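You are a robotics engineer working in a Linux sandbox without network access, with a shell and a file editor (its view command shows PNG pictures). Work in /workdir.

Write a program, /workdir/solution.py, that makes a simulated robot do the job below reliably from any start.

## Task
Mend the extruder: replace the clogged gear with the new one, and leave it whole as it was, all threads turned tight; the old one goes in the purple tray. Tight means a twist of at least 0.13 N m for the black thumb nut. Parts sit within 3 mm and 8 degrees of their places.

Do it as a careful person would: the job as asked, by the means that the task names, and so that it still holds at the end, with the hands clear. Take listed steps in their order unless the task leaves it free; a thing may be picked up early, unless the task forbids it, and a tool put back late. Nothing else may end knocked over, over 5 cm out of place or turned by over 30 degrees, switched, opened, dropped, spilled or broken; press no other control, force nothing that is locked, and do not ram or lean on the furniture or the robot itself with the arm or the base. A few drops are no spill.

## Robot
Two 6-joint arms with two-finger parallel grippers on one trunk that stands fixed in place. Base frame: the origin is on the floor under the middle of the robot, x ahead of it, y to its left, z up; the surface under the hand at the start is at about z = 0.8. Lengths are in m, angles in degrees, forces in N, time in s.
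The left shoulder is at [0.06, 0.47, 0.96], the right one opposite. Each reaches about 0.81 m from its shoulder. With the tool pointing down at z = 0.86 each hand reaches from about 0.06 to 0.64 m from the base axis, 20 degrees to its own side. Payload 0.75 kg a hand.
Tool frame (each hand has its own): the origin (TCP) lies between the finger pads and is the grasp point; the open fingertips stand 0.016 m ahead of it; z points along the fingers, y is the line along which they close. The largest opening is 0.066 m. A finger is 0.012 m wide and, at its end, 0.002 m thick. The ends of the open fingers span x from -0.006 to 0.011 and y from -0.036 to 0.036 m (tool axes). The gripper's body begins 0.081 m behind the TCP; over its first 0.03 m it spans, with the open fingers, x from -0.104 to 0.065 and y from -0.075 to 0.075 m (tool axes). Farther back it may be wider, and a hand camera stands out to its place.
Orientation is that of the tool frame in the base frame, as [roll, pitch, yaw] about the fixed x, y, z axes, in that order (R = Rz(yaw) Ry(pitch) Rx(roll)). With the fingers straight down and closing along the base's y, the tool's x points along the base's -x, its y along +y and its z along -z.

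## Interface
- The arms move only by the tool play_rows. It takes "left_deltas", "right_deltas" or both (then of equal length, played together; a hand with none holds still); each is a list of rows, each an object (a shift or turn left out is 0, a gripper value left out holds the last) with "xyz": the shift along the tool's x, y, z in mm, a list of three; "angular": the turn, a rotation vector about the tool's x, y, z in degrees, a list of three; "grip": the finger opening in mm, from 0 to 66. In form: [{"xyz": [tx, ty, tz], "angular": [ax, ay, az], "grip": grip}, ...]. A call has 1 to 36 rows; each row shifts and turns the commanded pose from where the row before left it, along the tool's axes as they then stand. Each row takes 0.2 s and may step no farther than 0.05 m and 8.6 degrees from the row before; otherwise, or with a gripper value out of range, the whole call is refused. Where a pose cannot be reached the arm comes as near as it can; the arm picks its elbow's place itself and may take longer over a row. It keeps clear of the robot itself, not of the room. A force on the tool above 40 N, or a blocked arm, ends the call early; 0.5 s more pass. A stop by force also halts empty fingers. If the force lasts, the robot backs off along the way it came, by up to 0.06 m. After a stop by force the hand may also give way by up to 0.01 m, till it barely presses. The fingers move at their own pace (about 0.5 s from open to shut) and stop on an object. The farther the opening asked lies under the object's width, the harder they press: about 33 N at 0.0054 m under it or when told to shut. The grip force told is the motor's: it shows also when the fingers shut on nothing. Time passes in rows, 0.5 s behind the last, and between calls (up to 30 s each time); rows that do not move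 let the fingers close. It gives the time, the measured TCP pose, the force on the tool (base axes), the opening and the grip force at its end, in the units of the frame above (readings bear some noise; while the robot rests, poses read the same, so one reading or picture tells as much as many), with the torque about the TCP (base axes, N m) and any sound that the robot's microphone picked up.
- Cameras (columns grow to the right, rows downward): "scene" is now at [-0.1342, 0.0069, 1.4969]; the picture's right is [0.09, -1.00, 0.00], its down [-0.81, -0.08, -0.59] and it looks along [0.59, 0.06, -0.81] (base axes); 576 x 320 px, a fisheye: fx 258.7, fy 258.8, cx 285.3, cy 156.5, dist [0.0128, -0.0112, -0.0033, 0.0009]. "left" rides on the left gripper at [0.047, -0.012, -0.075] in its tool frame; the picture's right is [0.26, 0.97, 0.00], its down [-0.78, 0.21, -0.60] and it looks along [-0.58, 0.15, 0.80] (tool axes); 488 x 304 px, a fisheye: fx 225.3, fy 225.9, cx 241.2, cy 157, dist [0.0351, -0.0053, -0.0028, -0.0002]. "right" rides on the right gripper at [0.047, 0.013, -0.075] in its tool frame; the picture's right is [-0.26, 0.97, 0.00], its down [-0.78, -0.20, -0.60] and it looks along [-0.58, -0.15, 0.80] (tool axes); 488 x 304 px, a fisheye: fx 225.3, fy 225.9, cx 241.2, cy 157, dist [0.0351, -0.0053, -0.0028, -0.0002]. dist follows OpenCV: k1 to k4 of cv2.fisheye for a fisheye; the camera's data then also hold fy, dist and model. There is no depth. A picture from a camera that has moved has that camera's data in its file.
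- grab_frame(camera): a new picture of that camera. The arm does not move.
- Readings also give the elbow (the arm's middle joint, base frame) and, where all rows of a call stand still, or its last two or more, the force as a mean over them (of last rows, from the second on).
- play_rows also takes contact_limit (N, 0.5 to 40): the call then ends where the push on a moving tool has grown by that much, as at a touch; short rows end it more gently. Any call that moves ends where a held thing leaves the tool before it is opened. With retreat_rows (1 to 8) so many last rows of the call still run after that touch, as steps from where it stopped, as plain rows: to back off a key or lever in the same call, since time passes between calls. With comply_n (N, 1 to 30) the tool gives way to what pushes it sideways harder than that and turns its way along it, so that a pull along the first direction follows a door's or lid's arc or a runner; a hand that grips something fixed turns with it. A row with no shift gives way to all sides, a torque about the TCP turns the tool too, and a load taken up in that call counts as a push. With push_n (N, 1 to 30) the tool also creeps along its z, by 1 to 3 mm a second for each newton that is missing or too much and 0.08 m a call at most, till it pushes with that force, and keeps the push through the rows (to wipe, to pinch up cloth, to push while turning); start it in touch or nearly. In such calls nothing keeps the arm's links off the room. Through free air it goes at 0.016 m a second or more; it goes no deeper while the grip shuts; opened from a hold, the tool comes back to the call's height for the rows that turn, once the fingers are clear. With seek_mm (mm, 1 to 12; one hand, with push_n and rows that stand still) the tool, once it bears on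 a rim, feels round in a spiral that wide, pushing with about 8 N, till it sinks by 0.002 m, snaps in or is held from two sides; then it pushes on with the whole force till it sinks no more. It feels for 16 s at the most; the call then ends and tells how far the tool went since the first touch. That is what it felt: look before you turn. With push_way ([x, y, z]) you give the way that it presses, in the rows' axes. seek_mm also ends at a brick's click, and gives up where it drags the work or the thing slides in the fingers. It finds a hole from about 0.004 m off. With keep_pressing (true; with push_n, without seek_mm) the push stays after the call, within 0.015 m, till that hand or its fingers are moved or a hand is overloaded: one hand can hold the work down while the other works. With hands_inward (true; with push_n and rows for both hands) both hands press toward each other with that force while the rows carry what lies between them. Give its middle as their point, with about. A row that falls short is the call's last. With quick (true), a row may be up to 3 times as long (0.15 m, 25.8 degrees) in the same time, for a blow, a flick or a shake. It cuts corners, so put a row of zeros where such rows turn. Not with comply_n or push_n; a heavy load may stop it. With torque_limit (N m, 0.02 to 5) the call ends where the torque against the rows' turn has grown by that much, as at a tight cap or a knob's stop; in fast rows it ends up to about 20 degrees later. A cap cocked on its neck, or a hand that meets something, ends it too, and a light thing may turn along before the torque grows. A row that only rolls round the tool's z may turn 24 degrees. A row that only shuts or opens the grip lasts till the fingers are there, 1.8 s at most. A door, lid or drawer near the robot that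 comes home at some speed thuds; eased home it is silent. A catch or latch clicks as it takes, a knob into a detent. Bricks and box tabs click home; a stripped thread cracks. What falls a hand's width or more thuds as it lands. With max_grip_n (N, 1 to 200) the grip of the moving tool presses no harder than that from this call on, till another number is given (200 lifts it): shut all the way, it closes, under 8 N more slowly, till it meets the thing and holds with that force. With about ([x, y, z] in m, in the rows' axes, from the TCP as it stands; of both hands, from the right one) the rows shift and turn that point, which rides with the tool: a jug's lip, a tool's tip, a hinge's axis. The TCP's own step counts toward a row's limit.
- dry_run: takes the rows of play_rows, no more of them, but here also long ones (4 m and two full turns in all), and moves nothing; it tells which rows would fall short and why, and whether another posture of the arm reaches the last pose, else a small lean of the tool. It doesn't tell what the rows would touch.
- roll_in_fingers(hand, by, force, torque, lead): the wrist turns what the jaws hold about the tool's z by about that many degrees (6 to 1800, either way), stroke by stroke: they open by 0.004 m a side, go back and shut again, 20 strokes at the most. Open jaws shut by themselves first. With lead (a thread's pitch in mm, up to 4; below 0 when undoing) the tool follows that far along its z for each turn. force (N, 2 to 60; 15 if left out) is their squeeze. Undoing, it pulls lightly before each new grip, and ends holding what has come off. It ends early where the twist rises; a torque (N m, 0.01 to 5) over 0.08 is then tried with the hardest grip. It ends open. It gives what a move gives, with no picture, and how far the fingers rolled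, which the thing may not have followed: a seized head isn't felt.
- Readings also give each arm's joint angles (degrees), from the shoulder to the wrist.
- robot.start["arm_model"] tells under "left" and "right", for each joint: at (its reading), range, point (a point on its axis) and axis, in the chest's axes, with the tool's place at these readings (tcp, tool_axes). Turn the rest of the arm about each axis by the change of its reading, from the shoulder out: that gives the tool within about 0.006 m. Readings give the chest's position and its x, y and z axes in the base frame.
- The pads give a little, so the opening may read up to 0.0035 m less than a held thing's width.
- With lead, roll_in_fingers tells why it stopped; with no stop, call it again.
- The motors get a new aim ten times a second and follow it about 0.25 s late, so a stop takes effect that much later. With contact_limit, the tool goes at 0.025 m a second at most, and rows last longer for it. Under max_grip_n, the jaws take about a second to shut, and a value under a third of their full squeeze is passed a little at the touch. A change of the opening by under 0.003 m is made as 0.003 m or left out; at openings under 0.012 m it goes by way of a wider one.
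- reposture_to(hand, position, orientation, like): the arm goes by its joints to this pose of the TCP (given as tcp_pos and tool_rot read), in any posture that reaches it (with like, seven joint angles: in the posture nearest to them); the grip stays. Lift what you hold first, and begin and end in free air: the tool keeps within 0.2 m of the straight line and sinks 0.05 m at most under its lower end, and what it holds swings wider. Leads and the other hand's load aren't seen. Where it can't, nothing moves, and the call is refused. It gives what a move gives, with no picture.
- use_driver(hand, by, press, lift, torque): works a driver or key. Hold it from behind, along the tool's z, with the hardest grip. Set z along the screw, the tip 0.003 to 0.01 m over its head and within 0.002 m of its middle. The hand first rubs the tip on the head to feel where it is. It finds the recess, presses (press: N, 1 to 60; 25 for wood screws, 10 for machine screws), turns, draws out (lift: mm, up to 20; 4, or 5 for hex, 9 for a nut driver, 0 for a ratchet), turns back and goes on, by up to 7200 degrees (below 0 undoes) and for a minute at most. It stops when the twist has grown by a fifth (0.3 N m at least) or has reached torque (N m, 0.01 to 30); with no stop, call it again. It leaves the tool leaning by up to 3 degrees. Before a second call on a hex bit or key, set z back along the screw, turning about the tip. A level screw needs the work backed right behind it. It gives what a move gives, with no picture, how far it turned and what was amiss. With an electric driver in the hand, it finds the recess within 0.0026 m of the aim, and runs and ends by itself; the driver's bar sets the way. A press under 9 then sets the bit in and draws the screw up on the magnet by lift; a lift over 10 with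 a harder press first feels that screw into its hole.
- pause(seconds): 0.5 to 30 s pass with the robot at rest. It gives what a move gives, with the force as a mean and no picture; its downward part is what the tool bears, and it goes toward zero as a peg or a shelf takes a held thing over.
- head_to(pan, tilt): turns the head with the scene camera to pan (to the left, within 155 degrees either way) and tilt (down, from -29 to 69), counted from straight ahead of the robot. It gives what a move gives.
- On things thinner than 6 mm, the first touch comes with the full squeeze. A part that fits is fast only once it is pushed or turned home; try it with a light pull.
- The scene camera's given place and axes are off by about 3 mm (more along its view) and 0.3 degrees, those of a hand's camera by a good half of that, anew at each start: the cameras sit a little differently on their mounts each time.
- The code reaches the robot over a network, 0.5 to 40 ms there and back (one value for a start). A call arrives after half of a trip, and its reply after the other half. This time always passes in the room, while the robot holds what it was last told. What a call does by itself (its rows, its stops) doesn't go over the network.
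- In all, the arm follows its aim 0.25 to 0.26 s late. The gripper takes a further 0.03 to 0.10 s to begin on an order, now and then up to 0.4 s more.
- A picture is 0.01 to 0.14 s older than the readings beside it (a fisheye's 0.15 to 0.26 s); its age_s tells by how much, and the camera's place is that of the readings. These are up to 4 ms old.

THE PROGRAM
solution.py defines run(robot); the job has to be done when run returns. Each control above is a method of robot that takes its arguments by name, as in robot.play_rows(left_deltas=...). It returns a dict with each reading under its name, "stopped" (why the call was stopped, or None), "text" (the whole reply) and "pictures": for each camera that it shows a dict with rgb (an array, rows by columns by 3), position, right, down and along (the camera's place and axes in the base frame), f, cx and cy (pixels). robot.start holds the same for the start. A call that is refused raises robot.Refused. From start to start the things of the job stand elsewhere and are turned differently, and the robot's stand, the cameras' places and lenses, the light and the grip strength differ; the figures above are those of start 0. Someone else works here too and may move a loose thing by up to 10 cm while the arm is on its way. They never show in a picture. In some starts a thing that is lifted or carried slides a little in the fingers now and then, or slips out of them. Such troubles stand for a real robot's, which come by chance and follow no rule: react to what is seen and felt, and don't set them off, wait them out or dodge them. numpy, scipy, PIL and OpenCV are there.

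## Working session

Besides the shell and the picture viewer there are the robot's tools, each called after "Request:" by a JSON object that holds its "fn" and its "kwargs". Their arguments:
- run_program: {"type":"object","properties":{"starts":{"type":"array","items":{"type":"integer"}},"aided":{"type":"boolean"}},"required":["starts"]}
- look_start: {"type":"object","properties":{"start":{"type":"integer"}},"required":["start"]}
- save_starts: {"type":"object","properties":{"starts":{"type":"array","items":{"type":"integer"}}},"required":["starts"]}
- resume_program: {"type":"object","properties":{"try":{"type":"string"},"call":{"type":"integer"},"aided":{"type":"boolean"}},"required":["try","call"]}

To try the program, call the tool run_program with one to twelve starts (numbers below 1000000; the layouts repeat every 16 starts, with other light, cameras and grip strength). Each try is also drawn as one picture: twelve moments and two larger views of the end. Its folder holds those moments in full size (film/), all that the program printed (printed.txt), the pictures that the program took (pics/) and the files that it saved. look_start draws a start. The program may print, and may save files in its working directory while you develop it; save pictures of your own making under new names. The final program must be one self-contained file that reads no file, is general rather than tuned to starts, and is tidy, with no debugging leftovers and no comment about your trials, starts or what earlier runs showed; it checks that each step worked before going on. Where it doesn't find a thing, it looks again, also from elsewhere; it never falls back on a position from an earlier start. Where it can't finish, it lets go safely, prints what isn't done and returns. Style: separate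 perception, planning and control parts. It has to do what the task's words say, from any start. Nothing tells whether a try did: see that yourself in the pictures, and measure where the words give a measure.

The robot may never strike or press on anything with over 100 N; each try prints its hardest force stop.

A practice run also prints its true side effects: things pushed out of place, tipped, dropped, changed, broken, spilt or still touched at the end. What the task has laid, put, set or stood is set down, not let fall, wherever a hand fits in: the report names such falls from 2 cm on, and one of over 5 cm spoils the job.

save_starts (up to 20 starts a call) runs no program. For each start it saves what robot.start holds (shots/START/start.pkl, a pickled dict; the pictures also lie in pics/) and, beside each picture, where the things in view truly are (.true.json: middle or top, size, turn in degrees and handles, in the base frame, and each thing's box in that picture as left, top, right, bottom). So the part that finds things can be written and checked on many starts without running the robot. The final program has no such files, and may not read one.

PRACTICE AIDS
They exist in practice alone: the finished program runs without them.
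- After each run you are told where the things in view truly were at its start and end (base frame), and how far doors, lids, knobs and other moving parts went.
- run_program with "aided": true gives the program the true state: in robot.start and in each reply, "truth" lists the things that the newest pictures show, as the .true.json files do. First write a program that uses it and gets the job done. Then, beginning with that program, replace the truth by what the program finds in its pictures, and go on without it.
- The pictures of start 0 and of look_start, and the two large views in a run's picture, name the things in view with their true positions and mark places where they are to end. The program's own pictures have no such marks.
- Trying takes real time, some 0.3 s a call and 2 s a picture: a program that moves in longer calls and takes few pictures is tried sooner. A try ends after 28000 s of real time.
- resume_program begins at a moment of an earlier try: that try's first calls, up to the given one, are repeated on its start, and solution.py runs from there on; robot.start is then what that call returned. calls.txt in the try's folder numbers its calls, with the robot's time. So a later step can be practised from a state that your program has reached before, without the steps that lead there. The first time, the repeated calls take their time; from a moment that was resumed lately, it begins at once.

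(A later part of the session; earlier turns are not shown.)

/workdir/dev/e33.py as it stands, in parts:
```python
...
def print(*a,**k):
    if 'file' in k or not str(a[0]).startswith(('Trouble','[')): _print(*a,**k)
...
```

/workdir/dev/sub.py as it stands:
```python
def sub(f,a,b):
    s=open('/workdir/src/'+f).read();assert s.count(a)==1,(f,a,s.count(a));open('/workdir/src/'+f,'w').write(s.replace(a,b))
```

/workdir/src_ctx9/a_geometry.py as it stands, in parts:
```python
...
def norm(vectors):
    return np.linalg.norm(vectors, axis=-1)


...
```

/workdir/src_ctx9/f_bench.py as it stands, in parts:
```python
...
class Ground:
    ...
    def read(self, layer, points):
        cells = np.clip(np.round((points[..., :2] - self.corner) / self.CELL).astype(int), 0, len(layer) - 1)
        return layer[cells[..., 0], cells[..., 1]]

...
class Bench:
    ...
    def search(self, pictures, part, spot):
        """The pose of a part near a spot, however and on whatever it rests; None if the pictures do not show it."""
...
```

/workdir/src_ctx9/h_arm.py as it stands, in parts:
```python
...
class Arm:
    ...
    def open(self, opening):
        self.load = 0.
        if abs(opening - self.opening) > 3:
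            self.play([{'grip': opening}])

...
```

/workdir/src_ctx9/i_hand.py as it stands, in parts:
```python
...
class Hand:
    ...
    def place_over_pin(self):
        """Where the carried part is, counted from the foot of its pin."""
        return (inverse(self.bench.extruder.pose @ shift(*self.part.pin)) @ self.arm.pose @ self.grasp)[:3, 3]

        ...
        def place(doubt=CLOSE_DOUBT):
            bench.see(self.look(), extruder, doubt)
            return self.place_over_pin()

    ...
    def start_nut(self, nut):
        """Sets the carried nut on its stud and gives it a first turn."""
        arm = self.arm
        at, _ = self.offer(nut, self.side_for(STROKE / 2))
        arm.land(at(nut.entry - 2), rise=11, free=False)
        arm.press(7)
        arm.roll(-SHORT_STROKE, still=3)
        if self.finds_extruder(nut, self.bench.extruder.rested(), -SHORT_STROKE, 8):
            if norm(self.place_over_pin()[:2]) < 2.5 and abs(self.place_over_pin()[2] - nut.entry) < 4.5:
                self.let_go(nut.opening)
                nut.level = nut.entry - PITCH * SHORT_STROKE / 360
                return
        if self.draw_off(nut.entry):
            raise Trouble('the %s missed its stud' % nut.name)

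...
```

```bash
cd /workdir; cat src/a_geometry.py src/b_solids.py src/c_models.py
```

```text
"""Replaces the clogged gear of the extruder and screws it together again.

Lengths are in mm and angles in degrees. A pose is a 4 x 4 matrix.
"""
import cv2
import numpy as np
from scipy import ndimage
from scipy.optimize import least_squares
from scipy.spatial import ConvexHull
from scipy.spatial.transform import Rotation


class Trouble(Exception):
    """A step did not work out."""


class Blocked(Trouble):
    """An arm has run into something."""

    def __init__(self, side, reason, spot):
        super().__init__('the %s arm was stopped: %s' % (side, reason))
        self.spot = spot


class Missing(Trouble):
    """A thing is not where it was thought to be."""

    def __init__(self, thing):
        super().__init__('the %s is not where it was' % thing.name)
        self.thing = thing


# ---------------------------------------------------------------- geometry

def turn(vector):
    """Rotation matrix of a rotation vector."""
    return cv2.Rodrigues(np.radians(np.asarray(vector, float)))[0]


def turn_vector(rotation):
    return np.degrees(Rotation.from_matrix(rotation).as_rotvec())


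def frame(rotation=np.eye(3), position=(0, 0, 0)):
    pose = np.eye(4)
    pose[:3, :3], pose[:3, 3] = rotation, position
    return pose


def shift(x=0., y=0., z=0.):
    return frame(position=(x, y, z))


def spin(angle):
    return frame(turn([0, 0, angle]))


def inverse(pose):
    return frame(pose[:3, :3].T, -pose[:3, :3].T @ pose[:3, 3])


def apply(pose, points):
    return np.asarray(points, float) @ pose[:3, :3].T + pose[:3, 3]


def norm(vectors):
    return np.linalg.norm(vectors, axis=-1)


def unit(vectors):
    return vectors / np.maximum(norm(vectors), 1e-12)[..., None]


def wrap(angle, period=360):
    return (angle + period / 2) % period - period / 2


def bearing(vector):
    return np.degrees(np.arctan2(vector[1], vector[0]))


def heading(angle):
    return np.array([np.cos(np.radians(angle)), np.sin(np.radians(angle))])


def yaw_of(pose):
    return bearing(pose[:2, 0])


def angle_between(a, b):
    return np.degrees(np.arctan2(norm(np.cross(a, b)), np.dot(a, b)))


def swing(a, b):
    """The smallest rotation that takes direction a to direction b."""
    return turn(unit(np.cross(a, b)) * angle_between(a, b))


def nearest_rotation(matrix):
    u, _, vt = np.linalg.svd(np.array(matrix, float))
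    return u @ vt


def about(pose, point, angle):
    """The pose, turned about its own upright axis through one of its points."""
    return pose @ shift(*point) @ spin(angle) @ inverse(shift(*point))


def hand(yaw, lean=0.):
    """A tool that points down, or leans its tip towards the yaw; its camera looks that way."""
    return spin(yaw) @ frame(turn([0, -lean, 0]) @ np.diag([-1., 1, -1]))


def grid(xs, ys):
    return np.stack(np.meshgrid(xs, ys, indexing='ij'), -1)


def difference(a, b):
    """Shift and rotation vector from pose b to pose a."""
    return np.r_[a[:3, 3] - b[:3, 3], turn_vector(a[:3, :3] @ b[:3, :3].T)]


# ---------------------------------------------------------------- perception: shapes

def outside(excess):
    """The distance from a solid, below zero within it, given how far a point lies beyond each of its bounds."""
    return norm(np.maximum(excess, 0)) + np.minimum(excess.max(-1), 0)


class Block:
    """A convex solid of one colour."""

    def __init__(self, corners, colour, sharp=True):
        corners = np.array(corners, float)
        self.colour, self.sharp = colour, sharp
        self.corners, self.middle = corners, corners.mean(0)
        self.planes = np.unique(ConvexHull(corners).equations.round(6) + 0., axis=0)
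        on = abs(corners @ self.planes[:, :3].T + self.planes[:, 3]) < 1e-3
        self.lines = [(corners[i], corners[j]) for i in range(len(corners)) for j in range(i)
                      if (on[i] & on[j]).sum() >= 2]

    def gap(self, points):
        return outside(np.maximum(self.corners.min(0) - points, points - self.corners.max(0)))

    def hit(self, eye, rays):
        slope = rays @ self.planes[:, :3].T
        slope[abs(slope) < 1e-9] = 1e-9
        reach = -(self.planes[:, :3] @ eye + self.planes[:, 3]) / slope
        enter = np.where(slope < 0, reach, -np.inf).max(1)
        leave = np.where(slope > 0, reach, np.inf).min(1)
        return np.where((enter < leave) & (enter > 0), enter, np.inf)

    def edges(self, eye, step):
        points, ways = [], []
        for a, b in self.lines:
            count = int(norm(b - a) / step)
            points.append(np.linspace(a, b, count + 2)[1:-1])
            ways.append(np.tile(unit(b - a), (count, 1)))
        return np.vstack(points), np.vstack(ways)


class Rod:
    """An upright cylinder of one colour."""

    def __init__(self, x, y, diameter, low, high, colour, sharp=True):
        self.colour, self.sharp = colour, sharp
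        self.middle = np.array([x, y, (low + high) / 2])
        self.radius, self.ends = diameter / 2, (low, high)
        self.corners = np.array([[*(self.middle[:2] + self.radius * heading(angle)), z]
                                 for angle in range(0, 360, 45) for z in self.ends])

    def gap(self, points):
        off = points - self.middle
        return outside(np.stack([norm(off[..., :2]) - self.radius, abs(off[..., 2]) - np.ptp(self.ends) / 2], -1))

    def hit(self, eye, rays):
        off = eye[:2] - self.middle[:2]
        a, b = np.maximum((rays[:, :2] ** 2).sum(1), 1e-12), rays[:, :2] @ off
        square = b * b - a * (off @ off - self.radius ** 2)
        root = np.sqrt(np.maximum(square, 0))
        climb = np.where(abs(rays[:, 2]) < 1e-9, 1e-9, rays[:, 2])
        caps = [(z - eye[2]) / climb for z in self.ends]
        enter = np.maximum((-b - root) / a, np.minimum(*caps))
        leave = np.minimum((-b + root) / a, np.maximum(*caps))
        return np.where((square > 0) & (enter < leave) & (enter > 0), enter, np.inf)

    def edges(self, eye, step):
        angles = np.linspace(0, 360, max(10, int(2 * np.pi * self.radius / step)), endpoint=False)
        rim, along = self.middle[:2] + self.radius * heading(angles).T, heading(angles + 90).T
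        near = self.ends[int(eye[2] > self.middle[2])]
        ends = self.ends if self.ends[1] - self.ends[0] > .1 else [near]
        points = [np.c_[rim, 0 * angles + z] for z in ends]
        ways = [np.c_[along, 0 * angles] for _ in ends]
        off = eye[:2] - self.middle[:2]
        if norm(off) > 1.1 * self.radius:
            heights = np.linspace(*self.ends, int((self.ends[1] - self.ends[0]) / step) + 2)[1:-1]
            for side in (-1, 1):
                angle = bearing(off) + side * np.degrees(np.arccos(self.radius / norm(off)))
                foot = self.middle[:2] + self.radius * heading(angle)
                points.append(np.c_[np.tile(foot, (len(heights), 1)), heights])
                ways.append(np.tile([0., 0, 1], (len(heights), 1)))
        return np.vstack(points), np.vstack(ways)


def box(xs, ys, zs, colour, sharp=True):
    return Block([(x, y, z) for x in xs for y in ys for z in zs], colour, sharp)


def square(side, bevel, zs, colour, sharp=True):
    a, b = side / 2, side / 2 - bevel
    return Block([(i * x, j * y, z) for x, y in ((a, b), (b, a)) for i in (-1, 1) for j in (-1, 1) for z in zs],
                 colour, sharp)


def disc(x, y, diameter, z, colour):
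    return Rod(x, y, diameter, z, z + .02, colour)


# ---------------------------------------------------------------- perception: the things of the job

WOOD, RED, WHITE, BLACK = (140, 100, 76), (140, 27, 22), (205, 188, 175), (45, 40, 39)
ALLOY, PURPLE = (145, 128, 122), (125, 40, 110)
STEEL, BRASS, SOOT, VOID, SHADE = (170, 155, 150), (190, 140, 45), (65, 55, 45), (14, 12, 11), (100, 90, 85)

TABLE = 800.                                  # height of the table top
STUDS = ((15.5, 15.5), (-15.5, -15.5))        # the extruder's frame: on the table, under its shaft
GEAR_SEAT, SHAFT_TOP, COVER_SEAT, NUT_SEAT, STUD_TOP = 44., 62.5, 65., 73., 78.
THREAD_START, PITCH = 77.5, .8
LEVER_X = 17.                                 # the lever points along -y
TRAY_FLOOR = 4.


def motor_solids(flank=False):
    """The motor with its drive, as it shows from above or, with its flank, from the side."""
    if flank:
        solids = [square(42, 4, (0, 9), ALLOY, False), square(41, 4, (9, 31), BLACK), square(42, 4, (31, 40), ALLOY, False),
                  box((-13, 13), (-20.7, -20.5), (13, 27), WHITE), square(42, 2.2, (40, 43.8), RED)]
    else:
        solids = [square(42, 5, (0, 40), WOOD, False), square(42.2, 2.2, (42, 43), RED)]
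    solids += [box((13, 20.8), (-19, 8), (43, 46), RED), box((13.8, 20.3), (-45.3, -18.5), (45, 51.4), RED),
               box((-1.5, 9), (12.5, 21), (43, 53), RED, False), box((1, 7), (21, 29), (45.5, 51.5), WOOD, False),
               Rod(13.8, 0, 10.8, 48, 52.4, STEEL), Rod(0, 0, 5, 43, SHAFT_TOP, STEEL)]
    for x, y in STUDS:
        solids += [Rod(x, y, 8.6, 43, COVER_SEAT, RED), Rod(x, y, 4.5, COVER_SEAT, STUD_TOP, STEEL)]
    return solids


def gear_solids(z, colour):
    return [Rod(0, 0, 14.9, z, z + 20, colour), disc(0, 0, 5, z + 20, VOID), disc(0, 0, 5, z - .02, VOID)]


def cover_solids(z):
    return [square(42, .3, (z, z + 8), WHITE)] + [disc(x, y, 5.5, z + 8, SHADE) for x, y in STUDS]


def shaded_cover_solids():
    """The cover as it shows on its edge against the light."""
    return [square(42, .3, (0, 8), SOOT), box((21, 21.02), (-21, 21), (0, 8), WHITE)]


def nut_solids(z, x=0, y=0):
    return [Rod(x, y, 19.8, z + 3.3, z + 13, BLACK), Rod(x, y, 12, z, z + 3.3, BLACK),
            disc(x, y, 5.2, z + 13, VOID), disc(x, y, 5.2, z - .02, VOID)]


def tray_solids():
    spans = [((-55, -52), (-40, 40)), ((52, 55), (-40, 40)), ((-52, 52), (-40, -37)), ((-52, 52), (37, 40))]
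    return [box(xs, ys, (0, 22), PURPLE) for xs, ys in spans] + [box((-52, 52), (-37, 37), (0, TRAY_FLOOR), PURPLE, False)]


def finger_solids(opening, back=-50):
    """The two wedges of the gripper in the tool's frame, as far back as asked."""
    share = (17 - back) / 47
    tip = [(x, y, 17) for x in (-1.8, 8.4) for y in (.4, 1.7)]
    root = [(x, y, back) for x in (-1.8 - 15.2 * share, 8.4 + 9.2 * share) for y in (.4 + 3.9 * share, 1.7 + 22 * share)]
    return [Block([(x, side * (y + opening / 2), z) for x, y, z in tip + root], BLACK) for side in (-1, 1)]
```

```bash
cd /workdir; cat > dev/sn.py <<'E'
import re,glob,numpy as np
rows=[]
for f in sorted(glob.glob('runs/0[34]*/trace.txt')):
    L=open(f).read().split('\n')
    for i,l in enumerate(L):
        if '> start_nut' in l:
            first='first' in l
            j=i
            while j<len(L) and '< offer' not in L[j] and 'RECOVER' not in L[j]: j+=1
            if j>=len(L) or 'RECOVER' in L[j]: continue
            k=j
            while k<len(L) and 'finds_extruder' not in L[k] and 'follow_extruder' not in L[k] and 'RECOVER' not in L[k]: k+=1
            if k>=len(L) or 'RECOVER' in L[k]: continue
            def pose(s):
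                m=re.search(r'<(\S+) (\S+) (\S+) y(\S+) t',s);return np.array(list(map(float,m.groups())))
            def off(n,e):
                c,s=np.cos(np.radians(e[3])),np.sin(np.radians(e[3]));d=n[:2]-e[:2];v=np.array([c*d[0]+s*d[1],-s*d[0]+c*d[1]]);v=v-np.sign(v)*15.5
                return v,n[2]-e[2]
            try:
                n,e=pose(L[k+1]),pose(L[k+2]); n0,e0=pose(L[j-2]),pose(L[j-1])
            except Exception as x: continue
            v,z=off(n,e);v0,z0=off(n0,e0)
            miss=re.search(r'miss \[(.*?)\]',L[j+1])
            nxt=[x for x in L[k:k+40] if 'RECOVER' in x or 'stroke' in x or 'draw_off' in x][:1]
            rows.append((np.hypot(*v),z,np.hypot(*v0),f.split('/')[1],miss.group(1) if miss else '',re.sub(' +',' ',nxt[0])[:90] if nxt else ''))
rows.sort(reverse=True)
print(len(rows))
for r in rows[:22]: print('%.1f z%.1f before %.1f %s miss[%s] %s'%r)
print(np.percentile([r[0] for r in rows],[25,50,75,90,95]),np.percentile([r[1] for r in rows],[1,25,50,75,90,99]))
E
python3 dev/sn.py
```

```text
35
2.4 z78.0 before 1.5 042_start85 miss[2.6 0.4 2. ] [384 499] !!! RECOVER the extruder is not where it was
1.2 z75.8 before 0.6 042_start95 miss[ 1.5 -0.5  1.5] [376 485] stroke first nut -300.00 9 = 0.91 level 76.71
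1.2 z75.5 before 1.5 042_start86 miss[-0.4 -0.8  0.9] [352 453] stroke first nut -300.00 9 = -2.22 level 76.72
1.0 z75.8 before 0.7 042_start83 miss[-0.4 -0.5  1.2] [363 465] stroke first nut -300.00 9 = 0.44 level 76.71
1.0 z78.2 before 1.0 036_start60 miss[-0.4 -0.9  2.2] [514 692] stroke second nut -300.00 9 = -0.70 level 76.71
1.0 z75.7 before 1.2 036_start62 miss[1.1 0.3 1. ] [360 482] stroke first nut -300.00 9 = -3.44 level 76.72
1.0 z77.7 before 0.6 042_start80 miss[1.6 0.2 2. ] [530 664] stroke second nut -300.00 9 = 2.19 level 76.71
0.9 z76.4 before 0.9 036_start66 miss[0.6 0.9 2.1] [411 540] stroke first nut -300.00 9 = -0.34 level 76.71
0.8 z76.2 before 1.4 042_start91 miss[-0.2  0.1  2.4] [371 484] stroke first nut -300.00 9 = -0.00 level 76.71
0.8 z76.2 before 0.4 036_start56 miss[ 0.6 -0.2  0.6] [385 499] stroke first nut -300.00 9 = -0.94 level 76.71
0.8 z76.8 before 0.8 036_start61 miss[-0.4  0.5  1.6] [527 677] stroke second nut -300.00 9 = 0.34 level 76.71
0.7 z76.1 before 0.8 036_start58 miss[ 0.3 -0.4  2. ] [365 477] stroke first nut -300.00 9 = -0.12 level 76.71
0.7 z75.9 before 1.2 036_start58 miss[ 1.  -0.   1.6] [474 611] stroke second nut -300.00 9 = 1.76 level 76.71
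0.7 z76.6 before 1.6 042_start95 miss[-0.2 -0.5  1.2] [482 615] stroke second nut -300.00 9 = 0.39 level 76.71
0.7 z78.8 before 1.3 042_start85 miss[ 1.8 -0.1  4.2] [662 873] stroke second nut -300.00 9 = -4.97 level 76.72
0.7 z75.4 before 1.9 036_start66 miss[ 0.5 -0.5  1.5] [520 676] stroke second nut -300.00 9 = -1.26 level 76.71
0.6 z76.5 before 0.9 042_start81 miss[ 0.3 -0.4  0.9] [382 484] stroke first nut -300.00 9 = -2.05 level 76.72
0.6 z76.7 before 0.6 042_start87 miss[-0.   0.1  2. ] [388 508] stroke first nut -300.00 9 = -1.65 level 76.71
0.6 z76.8 before 1.5 042_start84 miss[1.2 0.1 1.4] [406 517] stroke first nut -300.00 9 = -0.60 level 76.71
0.6 z76.7 before 1.0 036_start56 miss[ 0.3  0.  -0.1] [494 632] stroke second nut -300.00 9 = -2.34 level 76.72
0.6 z77.5 before 0.4 042_start82 miss[ 1.7 -0.7  3. ] [496 624] stroke second nut -300.00 9 = -1.11 level 76.71
0.5 z75.4 before 1.3 042_start81 miss[ 0.3 -1.   0.9] [494 621] stroke second nut -300.00 9 = 0.28 level 76.71
[0.37888776 0.5893192  0.79940235 0.96135421 1.18145143] [75.4   76.15  76.7   77.3   77.96  78.596]
```

```bash
cd /workdir; python3 - <<'E'
exec(open('dev/sub.py').read())
sub('i_hand.py',"""            if norm(self.place_over_pin()[:2]) < 2.5 and abs(self.place_over_pin()[2] - nut.entry) < 4.5:
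""","""            place = self.place_over_pin()
            if norm(place[:2]) < 1.7 and abs(place[2] - nut.entry) < 4.5:
""")
E
cat src/d_fit.py src/e_find.py
```

```text
# ---------------------------------------------------------------- perception: pictures

class Picture:
    """A fisheye picture with the pose of its camera and the bodies that ride in front of it."""

    def __init__(self, data, pose=None, riders=()):
        self.rgb = np.asarray(data['rgb']).astype(np.float32)
        self.height, self.width = self.rgb.shape[:2]
        self.focus = np.array([data['f'], data['fy']])
        self.centre = np.array([data['cx'], data['cy']])
        self.lens = np.array(data['dist'])
        self.pose = camera_pose(data) if pose is None else pose
        self.riders = list(riders)
        self.log = np.log(cv2.GaussianBlur(self.rgb, (0, 0), .6) + 8)

    def bend(self, angle):
        return angle * np.polyval([*self.lens[::-1], 1], angle ** 2)

    def project(self, points):
        seen = apply(inverse(self.pose), points)
        off = np.maximum(norm(seen[..., :2]), 1e-9)
        return seen[..., :2] * (self.bend(np.arctan2(off, seen[..., 2])) / off)[..., None] * self.focus + self.centre

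    def rays(self, pixels):
        flat = (np.asarray(pixels, float) - self.centre) / self.focus
        bent = angle = np.maximum(norm(flat), 1e-9)
        for _ in range(5):
            angle = angle * bent / self.bend(angle)
        rays = np.concatenate([flat * (np.sin(angle) / bent)[..., None], np.cos(angle)[..., None]], -1)
        return rays @ self.pose[:3, :3].T

    def on_level(self, pixels, z):
        rays, eye = self.rays(pixels), self.pose[:3, 3]
        return eye + rays * ((z - eye[2]) / np.minimum(rays[..., 2], -1e-3))[..., None]

    def holds(self, pixels, margin=5):
        inside = (pixels > margin) & (pixels < [self.width - margin, self.height - margin])
        return inside.all(-1) & (norm(pixels - self.centre) < .49 * self.width - margin)

    @staticmethod
    def sample(image, pixels):
        pixels = pixels.astype(np.float32)
        return cv2.remap(image, pixels[..., 0], pixels[..., 1], cv2.INTER_LINEAR, borderMode=cv2.BORDER_REPLICATE)

    def cast(self, bodies, rays):
        """Distance to the first solid along each ray, and its number (the last number: none)."""
        reach = []
        for solids, pose in bodies:
            eye, turned = apply(inverse(pose), self.pose[:3, 3]), rays @ pose[:3, :3]
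            reach += [solid.hit(eye, turned) for solid in solids]
        reach = np.array(reach + [np.full(len(rays), 1e9)])
        return reach.min(0), reach.argmin(0)


def camera_pose(data):
    axes = nearest_rotation([data['right'], data['down'], data['along']]).T
    return frame(axes, 1000 * np.array(data['position']))


class Outline:
    """Points on the visible edges of a body, with the change of colour expected across each."""

    def __init__(self, picture, solids, pose, others=(), spacing=2.5):
        bodies = [(solids, pose), *others, *picture.riders]
        every = [solid for group, _ in bodies for solid in group]
        eye = apply(inverse(pose), picture.pose[:3, 3])
        pieces = [s.edges(eye, spacing * norm(s.middle - eye) / picture.focus[0]) for s in solids if s.sharp]
        points, ways = (np.vstack(piece) for piece in zip(*pieces))
        sight = apply(pose, points) - picture.pose[:3, 3]
        seen = picture.cast(bodies, unit(sight))[0] > norm(sight) - .3
        points, ways = points[seen], ways[seen]
        pixels = picture.project(apply(pose, points))
        normals = unit(picture.project(apply(pose, points + .01 * ways)) - pixels)[:, ::-1] * [-1, 1]
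        beside = np.vstack([pixels + step * normals for step in (-2.2, -.4, .4, 2.2)])
        found = picture.cast(bodies, picture.rays(beside))[1].reshape(4, -1)
        shades = np.log(np.array([solid.colour for solid in every] + [WOOD]) + 8.)[found]
        change = shades[2] - shades[1]
        clean = (shades[0] == shades[1]).all(1) & (shades[2] == shades[3]).all(1)
        own = (found[1:3] < len(solids)).astype(int)
        keep = clean & own.any(0) & (norm(change) > .45) & picture.holds(pixels)
        if picture.riders and len(points):
            ring = np.vstack([pixels + 3 * heading(angle) for angle in (0, 90, 180, 270)])
            covered = picture.cast(picture.riders, picture.rays(ring))[0] < 1e8
            keep &= ~covered.reshape(4, -1).any(0)
        self.points, self.pixels, self.normals, self.change = points[keep], pixels[keep], normals[keep], change[keep]
        self.outward = (own[0] - own[1])[keep]
        self.picture, self.offset, self.clear = picture, np.zeros(len(self)), np.zeros(len(self))

    def __len__(self):
        return len(self.points)

    def contrast(self, pixels, gap=1.2):
        """The share of the expected change that shows across each of its pixels (one row a point)."""
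        step, log = gap * self.normals[:, None], self.picture.log
        change = Picture.sample(log, pixels + step) - Picture.sample(log, pixels - step)
        return (change * self.change[:, None]).sum(-1) / (self.change ** 2).sum(-1)[:, None]

    def best_slide(self, radius):
        """The slide in the picture that lays the most points on fitting edges, and their share."""
        steps = np.arange(-radius, radius + .1, 1.5)
        slides = np.stack(np.meshgrid(steps, steps), -1).reshape(-1, 2)
        score = np.clip(self.contrast(self.pixels[:, None] + slides, 1.6) / .45, -.3, 1).mean(0)
        return slides[score.argmax()], score.max()

    def measure(self, radius):
        """Finds how far along its normal each point's edge lies, and how clear that edge is."""
        steps = np.arange(-radius, radius + .01, .5)
        contrast = self.contrast(self.pixels[:, None] + steps[:, None] * self.normals[:, None])
        best = (np.minimum(contrast, 1.2) * (1 - .3 * (steps / radius) ** 2)).argmax(1)
        offset, clear = steps[best], np.clip((contrast[np.arange(len(self)), best] - .1) / .25, 0, 1)
        across = np.linspace(-2.2, 2.2, 12)
        for _ in range(2):
            line = self.pixels[:, None] + (offset[:, None] + across)[..., None] * self.normals[:, None]
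            colours = Picture.sample(self.picture.rgb, line)
            jump = colours[:, -1] - colours[:, 0]
            share = ((colours - colours[:, :1]) * jump[:, None]).sum(-1) / ((jump ** 2).sum(-1)[:, None] + 1)
            offset = offset + np.clip(4.4 * (.5 - np.clip(share, 0, 1).mean(1)), -.7, .7)
        self.offset, self.clear = offset, clear

    def misses(self, pose):
        """By how many pixels the points miss their measured edges if the body has this pose."""
        return ((self.picture.project(apply(pose, self.points)) - self.pixels) * self.normals).sum(1) - self.offset


def slide_onto(picture, solids, guesses, radius, others=()):
    """The guessed pose that suits the picture best, slid by up to so many pixels."""
    best, best_score = guesses[0], -1
    for guess in guesses:
        outline = Outline(picture, solids, guess, others, 3.5)
        if len(outline) >= 8:
            slide, score = outline.best_slide(radius)
            if score > best_score:
                middle = apply(guess, outline.points.mean(0))
                eye, ray = picture.pose[:3, 3], picture.rays(picture.project(middle) + slide)
                reach = (middle - eye)[2] / ray[2] if ray[2] < -.6 else norm(middle - eye)
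                best, best_score = shift(*eye + reach * ray - middle) @ guess, score
    return best


def fit(pictures, solids, pose, doubt, others=(), radii=(5, 3, 2, 1.5)):
    """Draws a body's pose onto the edges in some pictures, allowing for blur that swells or shrinks the body.

    The doubt (three shifts and three turns in the base's axes) says how far off the given pose may be;
    the cameras may be slightly misplaced against each other. Gives the pose and the share of the outline found.
    """
    pivot = shift(*np.mean([solid.middle for solid in solids if solid.sharp], 0))
    prior, slips, share = pose @ pivot, np.zeros((len(pictures), 3)), 0.
    stiffness = np.diag(1 / np.r_[doubt, .6, np.full(slips.size, 1.5 if len(pictures) > 1 else .001)] ** 2)

    def moved(step):
        middle = pose @ pivot
        return frame(turn(step[3:6]) @ middle[:3, :3], middle[:3, 3] + step[:3]) @ inverse(pivot)

    def measured(radius):
        """For each point of each outline: its miss, how clear its edge is, and how the miss changes."""
        for picture, slip, own in zip(pictures, slips, np.eye(len(pictures))):
            outline = Outline(picture, solids, shift(*slip) @ pose, others)
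            if len(outline) >= 8:
                outline.measure(radius)
                misses = np.array([outline.misses(shift(*slip) @ moved(step)) for step in .01 * np.eye(7, 6)]).T
                slopes = (misses[:, :6] - misses[:, 6:]) / .01
                yield np.c_[misses[:, 6], outline.clear, slopes, outline.outward, np.kron(own, slopes[:, :3])]

    for radius in radii:
        rows = list(measured(radius))
        if not rows:
            return pose, 0.
        start, clear, slopes = np.vstack(rows)[:, 0], np.vstack(rows)[:, 1], np.vstack(rows)[:, 2:]
        away, step = np.r_[difference(pose @ pivot, prior), 0, slips.ravel()], np.zeros(len(stiffness))
        for scale in radius * np.array([1, .5, .3, .25, .25]):
            weight = clear / (1 + ((start + slopes @ step) / scale) ** 2) ** 2 / (.25 * radius + .3) ** 2
            step = -np.linalg.solve(slopes.T @ (weight[:, None] * slopes) + stiffness,
                                    slopes.T @ (weight * start) + stiffness @ away)
        pose, slips = moved(step), slips + step[7:].reshape(-1, 3)
        share = np.mean(clear * (abs(start + slopes @ step) < .9))
    return pose, share


def surest(fits):
    return max(fits, key=lambda found: found[1])


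def track(picture, solids, pose, doubt, others=(), guesses=None, radius=30):
    """Fits a body where it was; if that is not convincing, also from the best of some guesses."""
    near = fit([picture], solids, pose, doubt, others)
    if near[1] > .75:
        return near
    start = slide_onto(picture, solids, guesses or [pose], radius, others)
    return surest([near, fit([picture], solids, start, doubt, others)])


# ---------------------------------------------------------------- perception: finding things on the table

FARTHEST = 620.                               # no hand gets farther ahead


def tints(colours, wood):
    """How much lighter, redder and yellower than the table's wood the colours are."""
    change = np.log(np.asarray(colours, np.float32) + 8) - np.log(np.asarray(wood, np.float32) + 8)
    return change @ np.array([[.15, 1, 0], [.15, -1, 1], [.15, 0, -1]], np.float32)


def wood_among(colours):
    """The colour in which the table shows."""
    brown = colours[(colours[:, 0] > 1.12 * colours[:, 1]) & (colours[:, 1] > 1.05 * colours[:, 2])]
    return np.median(brown[brown[:, 0] >= .6 * np.percentile(brown[:, 0], 90)], 0) if len(brown) > 20 else WOOD


class TopView:
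    """A picture laid out flat on a level, as tints on a square grid."""

    def __init__(self, picture, middle, radius, level, cell):
        self.picture, self.cell = picture, cell
        steps = np.arange(-radius, radius + .1, cell)
        xs, ys = np.meshgrid(middle[0] + steps, middle[1] + steps, indexing='ij')
        self.points = np.stack([xs, ys, 0 * xs + level], -1)
        pixels = picture.project(self.points)
        self.seen = picture.holds(pixels) & ~self.covers(picture.riders)
        colours = Picture.sample(picture.rgb, pixels)
        self.tints = tints(colours, wood_among(colours[self.seen])) * self.seen[..., None]

    def first_hits(self, bodies, points):
        rays = unit(points.reshape(-1, 3) - self.picture.pose[:3, 3])
        return self.picture.cast(bodies, rays)[1].reshape(points.shape[:2])

    def covers(self, bodies):
        return self.first_hits(bodies, self.points) < sum(len(solids) for solids, _ in bodies)

    def blank(self, bodies, margin=5):
        """Leaves out what is known already."""
        covered = ndimage.binary_dilation(self.covers(bodies), iterations=int(margin / self.cell) + 1)
        self.seen &= ~covered
        self.tints[covered] = 0

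    def likeness(self, solids, pose, size):
        """For each cell, how like the body the view is if the body stands there."""
        half = int(size / self.cell)
        steps = self.cell * np.arange(-half, half + 1)
        patch = np.stack(np.meshgrid(pose[0, 3] + steps, pose[1, 3] + steps, self.points[0, 0, 2], indexing='ij'), -1)
        hits = self.first_hits([(solids, pose)], patch[:, :, 0])
        blur = .8 * norm(pose[:3, 3] - self.picture.pose[:3, 3]) / self.picture.focus[0] / self.cell
        model = cv2.GaussianBlur(tints([solid.colour for solid in solids] + [WOOD], WOOD)[hits], (0, 0), blur)
        window = ndimage.binary_dilation(hits < len(solids), iterations=int(6 / self.cell)).astype(np.float32)

        def summed(image, kernel):
            return cv2.filter2D(np.ascontiguousarray(image), -1, kernel, borderType=cv2.BORDER_CONSTANT)

        shared = sum(summed(self.tints[..., i], model[..., i].copy()) for i in range(3))
        return 2 * shared / ((model ** 2).sum() + summed((self.tints ** 2).sum(-1), window) + 1e-6)

    def best_places(self, solids, pose, size, yaws=(0,), count=3):
        """The poses that suit the view best, with their likeness; the body keeps its height and tilt."""
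        turned = [pose @ spin(yaw) for yaw in yaws]
        scores = np.array([self.likeness(solids, trial, size) for trial in turned])
        scores[:, self.points[..., 0] > FARTHEST] = -1
        places = []
        for _ in range(count):
            k, i, j = np.unravel_index(scores.argmax(), scores.shape)
            places.append((shift(*(self.points[i, j, :2] - pose[:2, 3])) @ turned[k], scores[k, i, j]))
            scores[:, norm(self.points - self.points[i, j]) < .6 * size] = -1
        return places


def candidates(picture, solids, guess, radius, period, known=(), count=3):
    """Where a body may stand within the radius of a guess, the likeliest place first; period 0 means round."""
    corners = np.vstack([solid.corners for solid in solids])
    level = guess[2, 3] + .8 * corners[:, 2].max()
    size = norm(corners[:, :2]).max() + .6 * corners[:, 2].max() + 8
    cell = float(np.clip(.7 * norm(guess[:3, 3] - picture.pose[:3, 3]) / picture.focus[0], 1.2, 2.5))
    view = TopView(picture, guess[:2, 3], radius + size / 2, level, cell)
    view.blank(known)
    found = []
    for pose, _ in view.best_places(solids, guess, size, range(0, max(period, 1), 15), count):
        near = TopView(picture, pose[:2, 3], size + 20, level, cell)
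        near.blank(known)
        found += near.best_places(solids, pose, size, range(-12, 13, 3) if period else (0,), 1)
    return sorted(found, key=lambda place: -place[1])


def whereabouts(pictures, part, points, known, on_table):
    """The points at which blobs of a part's colour show that the known bodies do not account for, the best first."""
    score = 0
    for picture in pictures:
        bodies = [*known, *picture.riders]
        pixels = grid(np.arange(0., picture.height, 2), np.arange(0., picture.width, 2))[..., ::-1]
        hits = picture.cast(bodies, picture.rays(pixels.reshape(-1, 2)))[1].reshape(pixels.shape[:2])
        expected = tints([solid.colour for solids, _ in bodies for solid in solids] + [WOOD], WOOD)[hits]
        places, colours = picture.project(points), picture.rgb[::2, ::2]
        shown = tints(colours, wood_among(Picture.sample(picture.rgb, places[None, ::20])[0]))
        surprise = np.clip(norm(shown - expected) - norm(shown - tints(part.solids[0].colour, WOOD)), -.1, .3)
        surprise[(hits == hits.max()) & ~on_table(picture.on_level(pixels, TABLE))] = -.1
        blur = .3 * part.radius * picture.focus[0] / norm(points.mean(0) - picture.pose[:3, 3])
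        blobs = cv2.GaussianBlur(surprise, (0, 0), blur) - cv2.GaussianBlur(surprise, (0, 0), 3 * blur)
        score += ndimage.map_coordinates(blobs, places.T[::-1] / 2, order=1)
    for _ in range(3):
        best = points[score.argmax()]
        score[norm(points - best) < 1.5 * part.radius] = -1
        yield best


def attitude(pictures, part, middle, known):
    """Fits a part whose middle is about known, however it is turned. Gives its pose and the share of its outline."""
    def suits(guess):
        outlines = [Outline(picture, part.solids, guess, known) for picture in pictures]
        scores = [(outline.best_slide(7.5)[1], len(outline)) for outline in outlines if len(outline) >= 8]
        return sum(score * count for score, count in scores) / sum((count for _, count in scores), 20)

    def best_fit(guesses, radii):
        return surest(fit(pictures, part.solids, guess, (4, 4, 4, 12, 12, 12), known, radii) for guess in guesses)

    def turned(pose, turns):
        return [pose @ shift(*part.middle) @ each @ shift(*-part.middle) for each in turns]

    tilts = [spin(yaw) @ frame(turn([0, tilt, 0])) @ spin(twist)
             for tilt, span, step in ((0, 1, 1), (22, 360, 60), (45, 360, 30), (68, 360, 24), (90, 180, 20))
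             for yaw in range(0, span, step) for twist in ((0, 30, 60) if part.period else (0,))]
    guesses = sorted(turned(shift(*middle - part.middle), tilts), key=suits, reverse=True)
    pose, _ = best_fit(guesses[:6], (8, 6, 4, 3, 2, 1.5))
    flip = frame(turn([180, 0, 0]))
    pose, share = best_fit(turned(pose, [np.eye(4), spin(90) if part.period else flip]), (3, 2, 1.5))
    return turned(pose, [flip if pose[2, 2] < -.7 else np.eye(4)])[0], share
```

```bash
cd /workdir; cat src/f_bench.py
```

```text
# ---------------------------------------------------------------- perception: what is where

CLOSE_DOUBT, ROUGH_DOUBT, WILD_DOUBT = (3, 3, 1.5, .4, .4, 3), (6, 6, 2, .4, .4, 5), (8, 8, 6, 3, 3, 6)
LEAST_SHARE, SURE_SHARE, LEAST_LIKENESS = .45, .55, .55
SIGHT = 135.                                  # so far round a spot one view from above reaches
PAD_DEPTH = 13.                               # how far ahead of the TCP the pads press


class Rest:
    """A way to rest: the pose over a level frame on the table, how high to pinch, and from which sides (none: any)."""

    def __init__(self, pose=np.eye(4), pinch=0., sides=(), looks=()):
        self.pose, self.pinch, self.sides = pose, pinch, sides
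        self.looks = looks                    # other solids as which the thing may show

    def lifted(self, height):
        return Rest(shift(z=height) @ self.pose, self.pinch + height, self.sides, self.looks)


class Thing:
    """Something on the table. After a turn by its period it looks the same; period 0 means round."""

    def __init__(self, name, solids, period):
        self.name, self.solids, self.period = name, solids, period
        self.pose, self.rest, self.level = None, Rest(), None

    def foot(self, pose=None):
        """The level frame on the table over which it rests."""
        foot = (self.pose if pose is None else pose) @ inverse(self.rest.pose)
        return standing(apply(foot, (0, 0, self.rest.pinch)), yaw_of(foot))

    def rested(self, pose=None):
        return self.foot(pose) @ self.rest.pose

    def gap(self, points):
        """About how far the points are from it."""
        local = apply(inverse(self.pose), points)
        return np.min([solid.gap(local) for solid in self.solids], 0)


class Part(Thing):
    """A part that goes on a pin of the extruder. It has a pose while it is loose, and a level while on its pin."""

    def __init__(self, name, shape, period, pin, seat, entry, rests, across, opening, sides):
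        super().__init__(name, shape(0, 0, 0), period)
        self.shape, self.pin, self.seat, self.entry, self.level = shape, pin, seat, entry, seat
        self.across, self.opening, self.sides = across, opening, sides
        self.rests, self.rest = rests, rests[0]
        self.corners = np.vstack([solid.corners for solid in self.solids])
        self.middle = (self.corners.min(0) + self.corners.max(0)) / 2
        self.radius = norm(self.corners - self.middle).max()

    def is_upright(self):
        return self.rest is self.rests[0]

    def is_askew(self):
        return self.rest not in self.rests

    def settle(self, pose, propped):
        """Takes the rest that is likest this pose; if it may be propped up on something, the pose itself."""
        rest = self.rest = self.rests[int(pose[2, 2] < .7)]
        if not self.is_upright():
            pose = max((pose @ spin(angle) for angle in range(0, 360, 90 if self.period else 3)), key=lambda twin: twin[2, 0])
        elif self.pose is not None:
            pose = max((pose, pose @ spin(180)), key=lambda twin: twin[:3, 0] @ self.pose[:3, 0])
        self.pose, self.level = pose, None
        flat = self.rested()
        lift = apply(pose, self.middle)[2] - apply(flat, self.middle)[2]
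        if propped and (lift > 5.5 or angle_between(pose[:3, 2], flat[:3, 2]) > 15):
            foot = standing(apply(pose, self.middle), yaw_of(self.foot()))
            self.rest = Rest(inverse(foot) @ pose, rest.pinch + lift, rest.sides, rest.looks)

    def grasp(self, side, lean=0.):
        """Its pose in the frame of a tool that takes it with this yaw and lean, the fingertips clear of the table."""
        tool = shift(z=self.rest.pinch) @ hand(side, lean) @ shift(-self.across, 0, -PAD_DEPTH)
        lowest = apply(tool, finger_solids(0)[0].corners)[:, 2].min()
        return inverse(shift(z=max(1.5 - lowest, 0)) @ tool) @ self.rest.pose

    def breadth(self, grasp):
        """About the opening of the fingers that hold it so."""
        return np.ptp(apply(grasp, self.corners)[:, 1]) - 1


class Extruder(Thing):
    """The motor with the parts that are on it."""

    def __init__(self, parts):
        self.name, self.period, self.parts = 'extruder', 360, parts
        self.pose, self.rest, self.level = None, Rest(), None
        self.station = None                   # the spot at which it is worked on

    def shape(self, flank=False, but=None):
        mounted = [part for part in self.parts if part.level is not None and part is not but]
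        return motor_solids(flank) + [solid for part in mounted for solid in part.shape(part.level, *part.pin)]

    solids = property(shape)


def standing(spot, yaw=0.):
    return shift(*spot[:2], TABLE) @ spin(yaw)


def lying(radius, waist, looks=()):
    """The rest on the side, with the top towards -x."""
    return Rest(frame(turn([0, -90, 0]), (waist, 0, radius)), radius, (0, 180, 90, 270), looks)


def make_nut(name, stud):
    on_its_head = Rest(frame(turn([0, 180, 0]), (0, 0, 13)), 5.5)
    return Part(name, nut_solids, 0, stud, NUT_SEAT, THREAD_START, [Rest(pinch=7.3), lying(10, 8.5), on_its_head], .7, 35, ())


def make_gear(name, colour):
    return Part(name, lambda z, x, y: gear_solids(z, colour), 0, (0, 0), GEAR_SEAT, SHAFT_TOP,
                [Rest(pinch=15), lying(7.5, 11)], 2, 26, (45, 225))


def make_cover():
    sides = (90, 180, 0, 270)
    return Part('cover', lambda z, x, y: cover_solids(z), 180, (0, 0), COVER_SEAT, STUD_TOP,
                [Rest(pinch=5.5, sides=sides), lying(21, 4, [shaded_cover_solids()])], 2.5, 56, sides)


def make_post():
    """The post that stands free; it is no loose part, but serves as a handle."""
    return Part('post', lambda z, x, y: [Rod(x, y, 8.6, z, z + 21, RED)], 0, STUDS[1], GEAR_SEAT, GEAR_SEAT,
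                [Rest(pinch=11)], 2, 24, (45, 225))


class Ground:
    """A map of the table: how far each place is from the edge, from the clutter and from bulky things, which may be tall."""
    CELL, CLUTTER_HEIGHT, BULK = 5., 45., 70.
    STAND = 185.                              # the robot's own stand comes so far ahead, and counts as clutter

    def __init__(self, picture, known):
        view = TopView(picture, (450, 0), 760, TABLE, self.CELL)
        view.blank(known, 8)
        nearest = ndimage.distance_transform_edt(~view.seen, return_distances=False, return_indices=True)
        wood = (abs(cv2.blur(view.tints, (2, 2))) < (.21, .13, .11)).all(-1)[tuple(nearest)]
        patches = ndimage.label(ndimage.binary_opening(wood & picture.holds(picture.project(view.points)), iterations=2))[0]
        top = patches == np.bincount(patches[patches > 0]).argmax()
        table = cv2.fillConvexPoly(np.zeros(top.shape, np.uint8), cv2.convexHull(cv2.findNonZero(top.astype(np.uint8))), 1) > 0
        self.corner = view.points[0, 0, :2]
        self.edge = self.CELL * ndimage.distance_transform_edt(table)
        self.clutter = self.CELL * ndimage.distance_transform_edt((wood | (self.edge < 15)) & (view.points[..., 0] > self.STAND))
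        cores = self.CELL * ndimage.distance_transform_edt(~top & np.maximum.accumulate(table.any(1))[:, None]) > self.BULK
        self.bulk = np.maximum(self.CELL * ndimage.distance_transform_edt(~cores) - self.BULK, 0)
        self.shunned = []                     # spots at which an arm ran into something

    def read(self, layer, points):
        cells = np.clip(np.round((points[..., :2] - self.corner) / self.CELL).astype(int), 0, len(layer) - 1)
        return layer[cells[..., 0], cells[..., 1]]

    def to_edge(self, points):
        return self.read(self.edge, points)

    def on_table(self, points):
        return self.to_edge(points) > 10

    def to_clutter(self, points):
        above = np.maximum(points[..., 2] - TABLE - self.CLUTTER_HEIGHT, 0)
        return np.minimum(np.hypot(self.read(self.clutter, points), above), self.to_bulk(points))

    def to_bulk(self, points):
        return self.read(self.bulk, points)


class Bench:
    """All that is known about the things of the job."""

    def __init__(self):
        self.nuts = [make_nut('first nut', STUDS[0]), make_nut('second nut', STUDS[1])]
        self.cover, self.old_gear, self.new_gear = make_cover(), make_gear('old gear', SOOT), make_gear('new gear', BRASS)
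        self.new_gear.level = None
        self.extruder = Extruder([self.old_gear, self.new_gear, self.cover, *self.nuts])
        self.post, self.tray = make_post(), Thing('tray', tray_solids(), 180)
        self.ground = None

    def things(self, but=()):
        return [thing for thing in (self.extruder, self.tray, *self.extruder.parts)
                if thing.pose is not None and thing not in but]

    def bodies(self, but=()):
        return [(thing.solids, thing.pose) for thing in self.things(but)]

    def place_of(self, thing):
        return thing.pose if thing.level is None else self.extruder.pose @ shift(*thing.pin, thing.level)

    def is_aside(self, part):
        return part.pose is not None and not part.is_askew() and norm((part.pose - self.extruder.pose)[:2, 3]) > 75

    def is_in_tray(self, part):
        return part.pose is not None and (abs(apply(inverse(self.tray.pose) @ part.pose, part.middle)) < (50, 35, 22)).all()

    def gap(self, points, but=()):
        """How far the points are from the clutter and from the things."""
        return np.min([self.ground.to_clutter(points)] + [thing.gap(points) for thing in self.things(but)], 0)

    def floor(self, points):
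        """How low these points of a hand and its load may be on their way."""
        top = max(solid.corners[:, 2].max() for solid in self.extruder.solids)
        over_extruder = norm(points[:, :2] - self.extruder.pose[:2, 3]) < 62
        over_clutter = self.ground.read(self.ground.clutter, points) < 15
        return TABLE + np.where(over_extruder, top + 9, np.where(over_clutter, self.ground.CLUTTER_HEIGHT + 12, 30))

    def survey(self, picture):
        """Finds the things in a picture from the head; says whether the extruder and the tray were in it."""
        for thing in (self.extruder, self.tray, self.new_gear):
            solids = thing.shape(flank=True) if thing is self.extruder else thing.solids
            thing.pose = None
            pose, likeness = candidates(picture, solids, standing((380, 0)), 400, thing.period, self.bodies())[0]
            if likeness > LEAST_LIKENESS:
                thing.pose = pose
        if self.extruder.pose is None or self.tray.pose is None:
            return False
        self.ground = Ground(picture, self.bodies())
        return True

    def sees(self, picture, thing, doubt=CLOSE_DOUBT, guesses=None):
        """Follows a thing from where it was; says whether it is still about there."""
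        if guesses is None:
            yaws = (0, -6, 6, -12, 12) if thing.period or thing.rest.sides else (0,)
            guesses = [thing.foot() @ spin(yaw) @ thing.rest.pose for yaw in yaws]
        pose, share = surest(track(picture, solids, thing.rested(), doubt, self.bodies(but=[thing]), guesses)
                             for solids in (thing.solids, *thing.rest.looks))
        if share > LEAST_SHARE:
            thing.pose = pose
        return share > LEAST_SHARE

    def see(self, picture, thing, doubt=CLOSE_DOUBT, guesses=None):
        if not self.sees(picture, thing, doubt, guesses):
            raise Missing(thing)

    def outlines_of_extruder(self, pictures):
        """Its outline in each picture that shows it, and its pose in the last; either end may be the lever's."""
        options = []
        for flip in (0, 180):
            pose, outlines = self.extruder.pose @ spin(flip), []
            for picture in pictures:
                start = self.extruder.rested(pose)
                guesses = [start @ spin(yaw) for yaw in (0, -6, 6, -12, 12)]
                found, share = track(picture, self.extruder.solids, start, WILD_DOUBT, guesses=guesses, radius=45)
                if share > LEAST_SHARE:
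                    pose = found
                    outlines.append(Outline(picture, self.extruder.solids, pose))
                    outlines[-1].measure(1.5)
            options.append((sum((outline.clear - .5).sum() for outline in outlines), outlines, pose))
        return max(options, key=lambda option: option[0])[1:]

    def is_seated(self, picture, part):
        """Whether the picture shows a part on its pin and all the way down."""
        rest = [(self.extruder.shape(but=part), self.extruder.pose)]
        seat = self.extruder.pose @ shift(*part.pin, part.seat)
        pose, share = fit([picture], part.solids, seat, (.3, .3, 4, .01, .01, .01), rest)
        return share > LEAST_SHARE and norm((pose - seat)[:3, 3]) < 2.5

    def places_for(self, picture, thing, spot):
        """Where the picture may show a thing that is round about a spot, the likeliest place first."""
        for other in self.things(but=[thing]):
            if norm(other.pose[:2, 3] - spot) < SIGHT + 30:
                self.sees(picture, other, ROUGH_DOUBT)
        found = candidates(picture, thing.solids, standing(spot), SIGHT, thing.period, self.bodies(but=[thing]))
        return [pose for pose, likeness in found if likeness > .8 * LEAST_LIKENESS and norm(pose[:2, 3] - spot) < SIGHT + 20]

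    def sees_at(self, picture, thing, poses):
        """Says whether a thing shows at one of these places."""
        before = thing.pose
        for thing.pose in poses:
            if self.sees(picture, thing, ROUGH_DOUBT):
                return True
        thing.pose = before
        return False

    def search(self, pictures, part, spot):
        """The pose of a part near a spot, however and on whatever it rests; None if the pictures do not show it."""
        known = [(self.extruder.shape(flank=True, but=part), self.extruder.pose), *self.bodies(but=[part, self.extruder])]
        steps = np.arange(-60, 61, 2.5)
        points = np.stack(np.meshgrid(spot[0] + steps, spot[1] + steps, TABLE + np.arange(4, 96, 2.5)), -1).reshape(-1, 3)
        in_motor = (points[:, 2] < TABLE + GEAR_SEAT) & (self.extruder.gap(points) < 2)
        points = points[(points[:, 2] < self.floor(points)) & self.ground.on_table(points) & ~in_motor]
        twins = [apply(self.place_of(nut), nut.middle) for nut in self.nuts if part in self.nuts and nut is not part]
        best = None, SURE_SHARE
        for middle in whereabouts(pictures, part, points, known, self.ground.on_table) if len(points) else ():
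            pose, share = attitude(pictures, part, middle, known)
            if all(norm(apply(pose, part.middle) - twin) > 10 for twin in twins):
                best = surest([best, (pose, share)])
            if best[1] > .75:
                break
        return best[0]

    def examine(self, pictures, part, spot):
        """Says whether the pictures show a part near a spot, and notes how it rests, loose or on its pin."""
        pose = self.search(pictures, part, spot)
        if pose is None:
            return False
        place = inverse(self.extruder.pose @ shift(*part.pin)) @ pose
        askew = max(angle_between(place[:3, 2], (0, 0, 1)), abs(wrap(yaw_of(place), 180)) * bool(part.period))
        if norm(place[:2, 3]) > 3 or askew > 10 or place[2, 3] > part.entry + 2.5:
            part.settle(pose, self.gap(apply(pose, [part.middle]), but=[part])[0] < part.radius + 3)
        elif part.level is None:
            level = part.entry if part in self.nuts else part.seat if place[2, 3] < part.seat + 3 else place[2, 3]
            part.pose, part.rest, part.level = None, part.rests[0], level
        return True

    def tell_ends(self, picture, nut):
        """Tells from a close view whether a standing nut is upright or on its head."""
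        foot, others = nut.foot(), self.bodies(but=[nut])
        fits = [(rest, *fit([picture], nut.solids, foot @ rest.pose, (3, 3, 1.5, .1, .1, .1), others)) for rest in nut.rests[::2]]
        nut.rest, nut.pose, _ = max(fits, key=lambda found: found[2])
```

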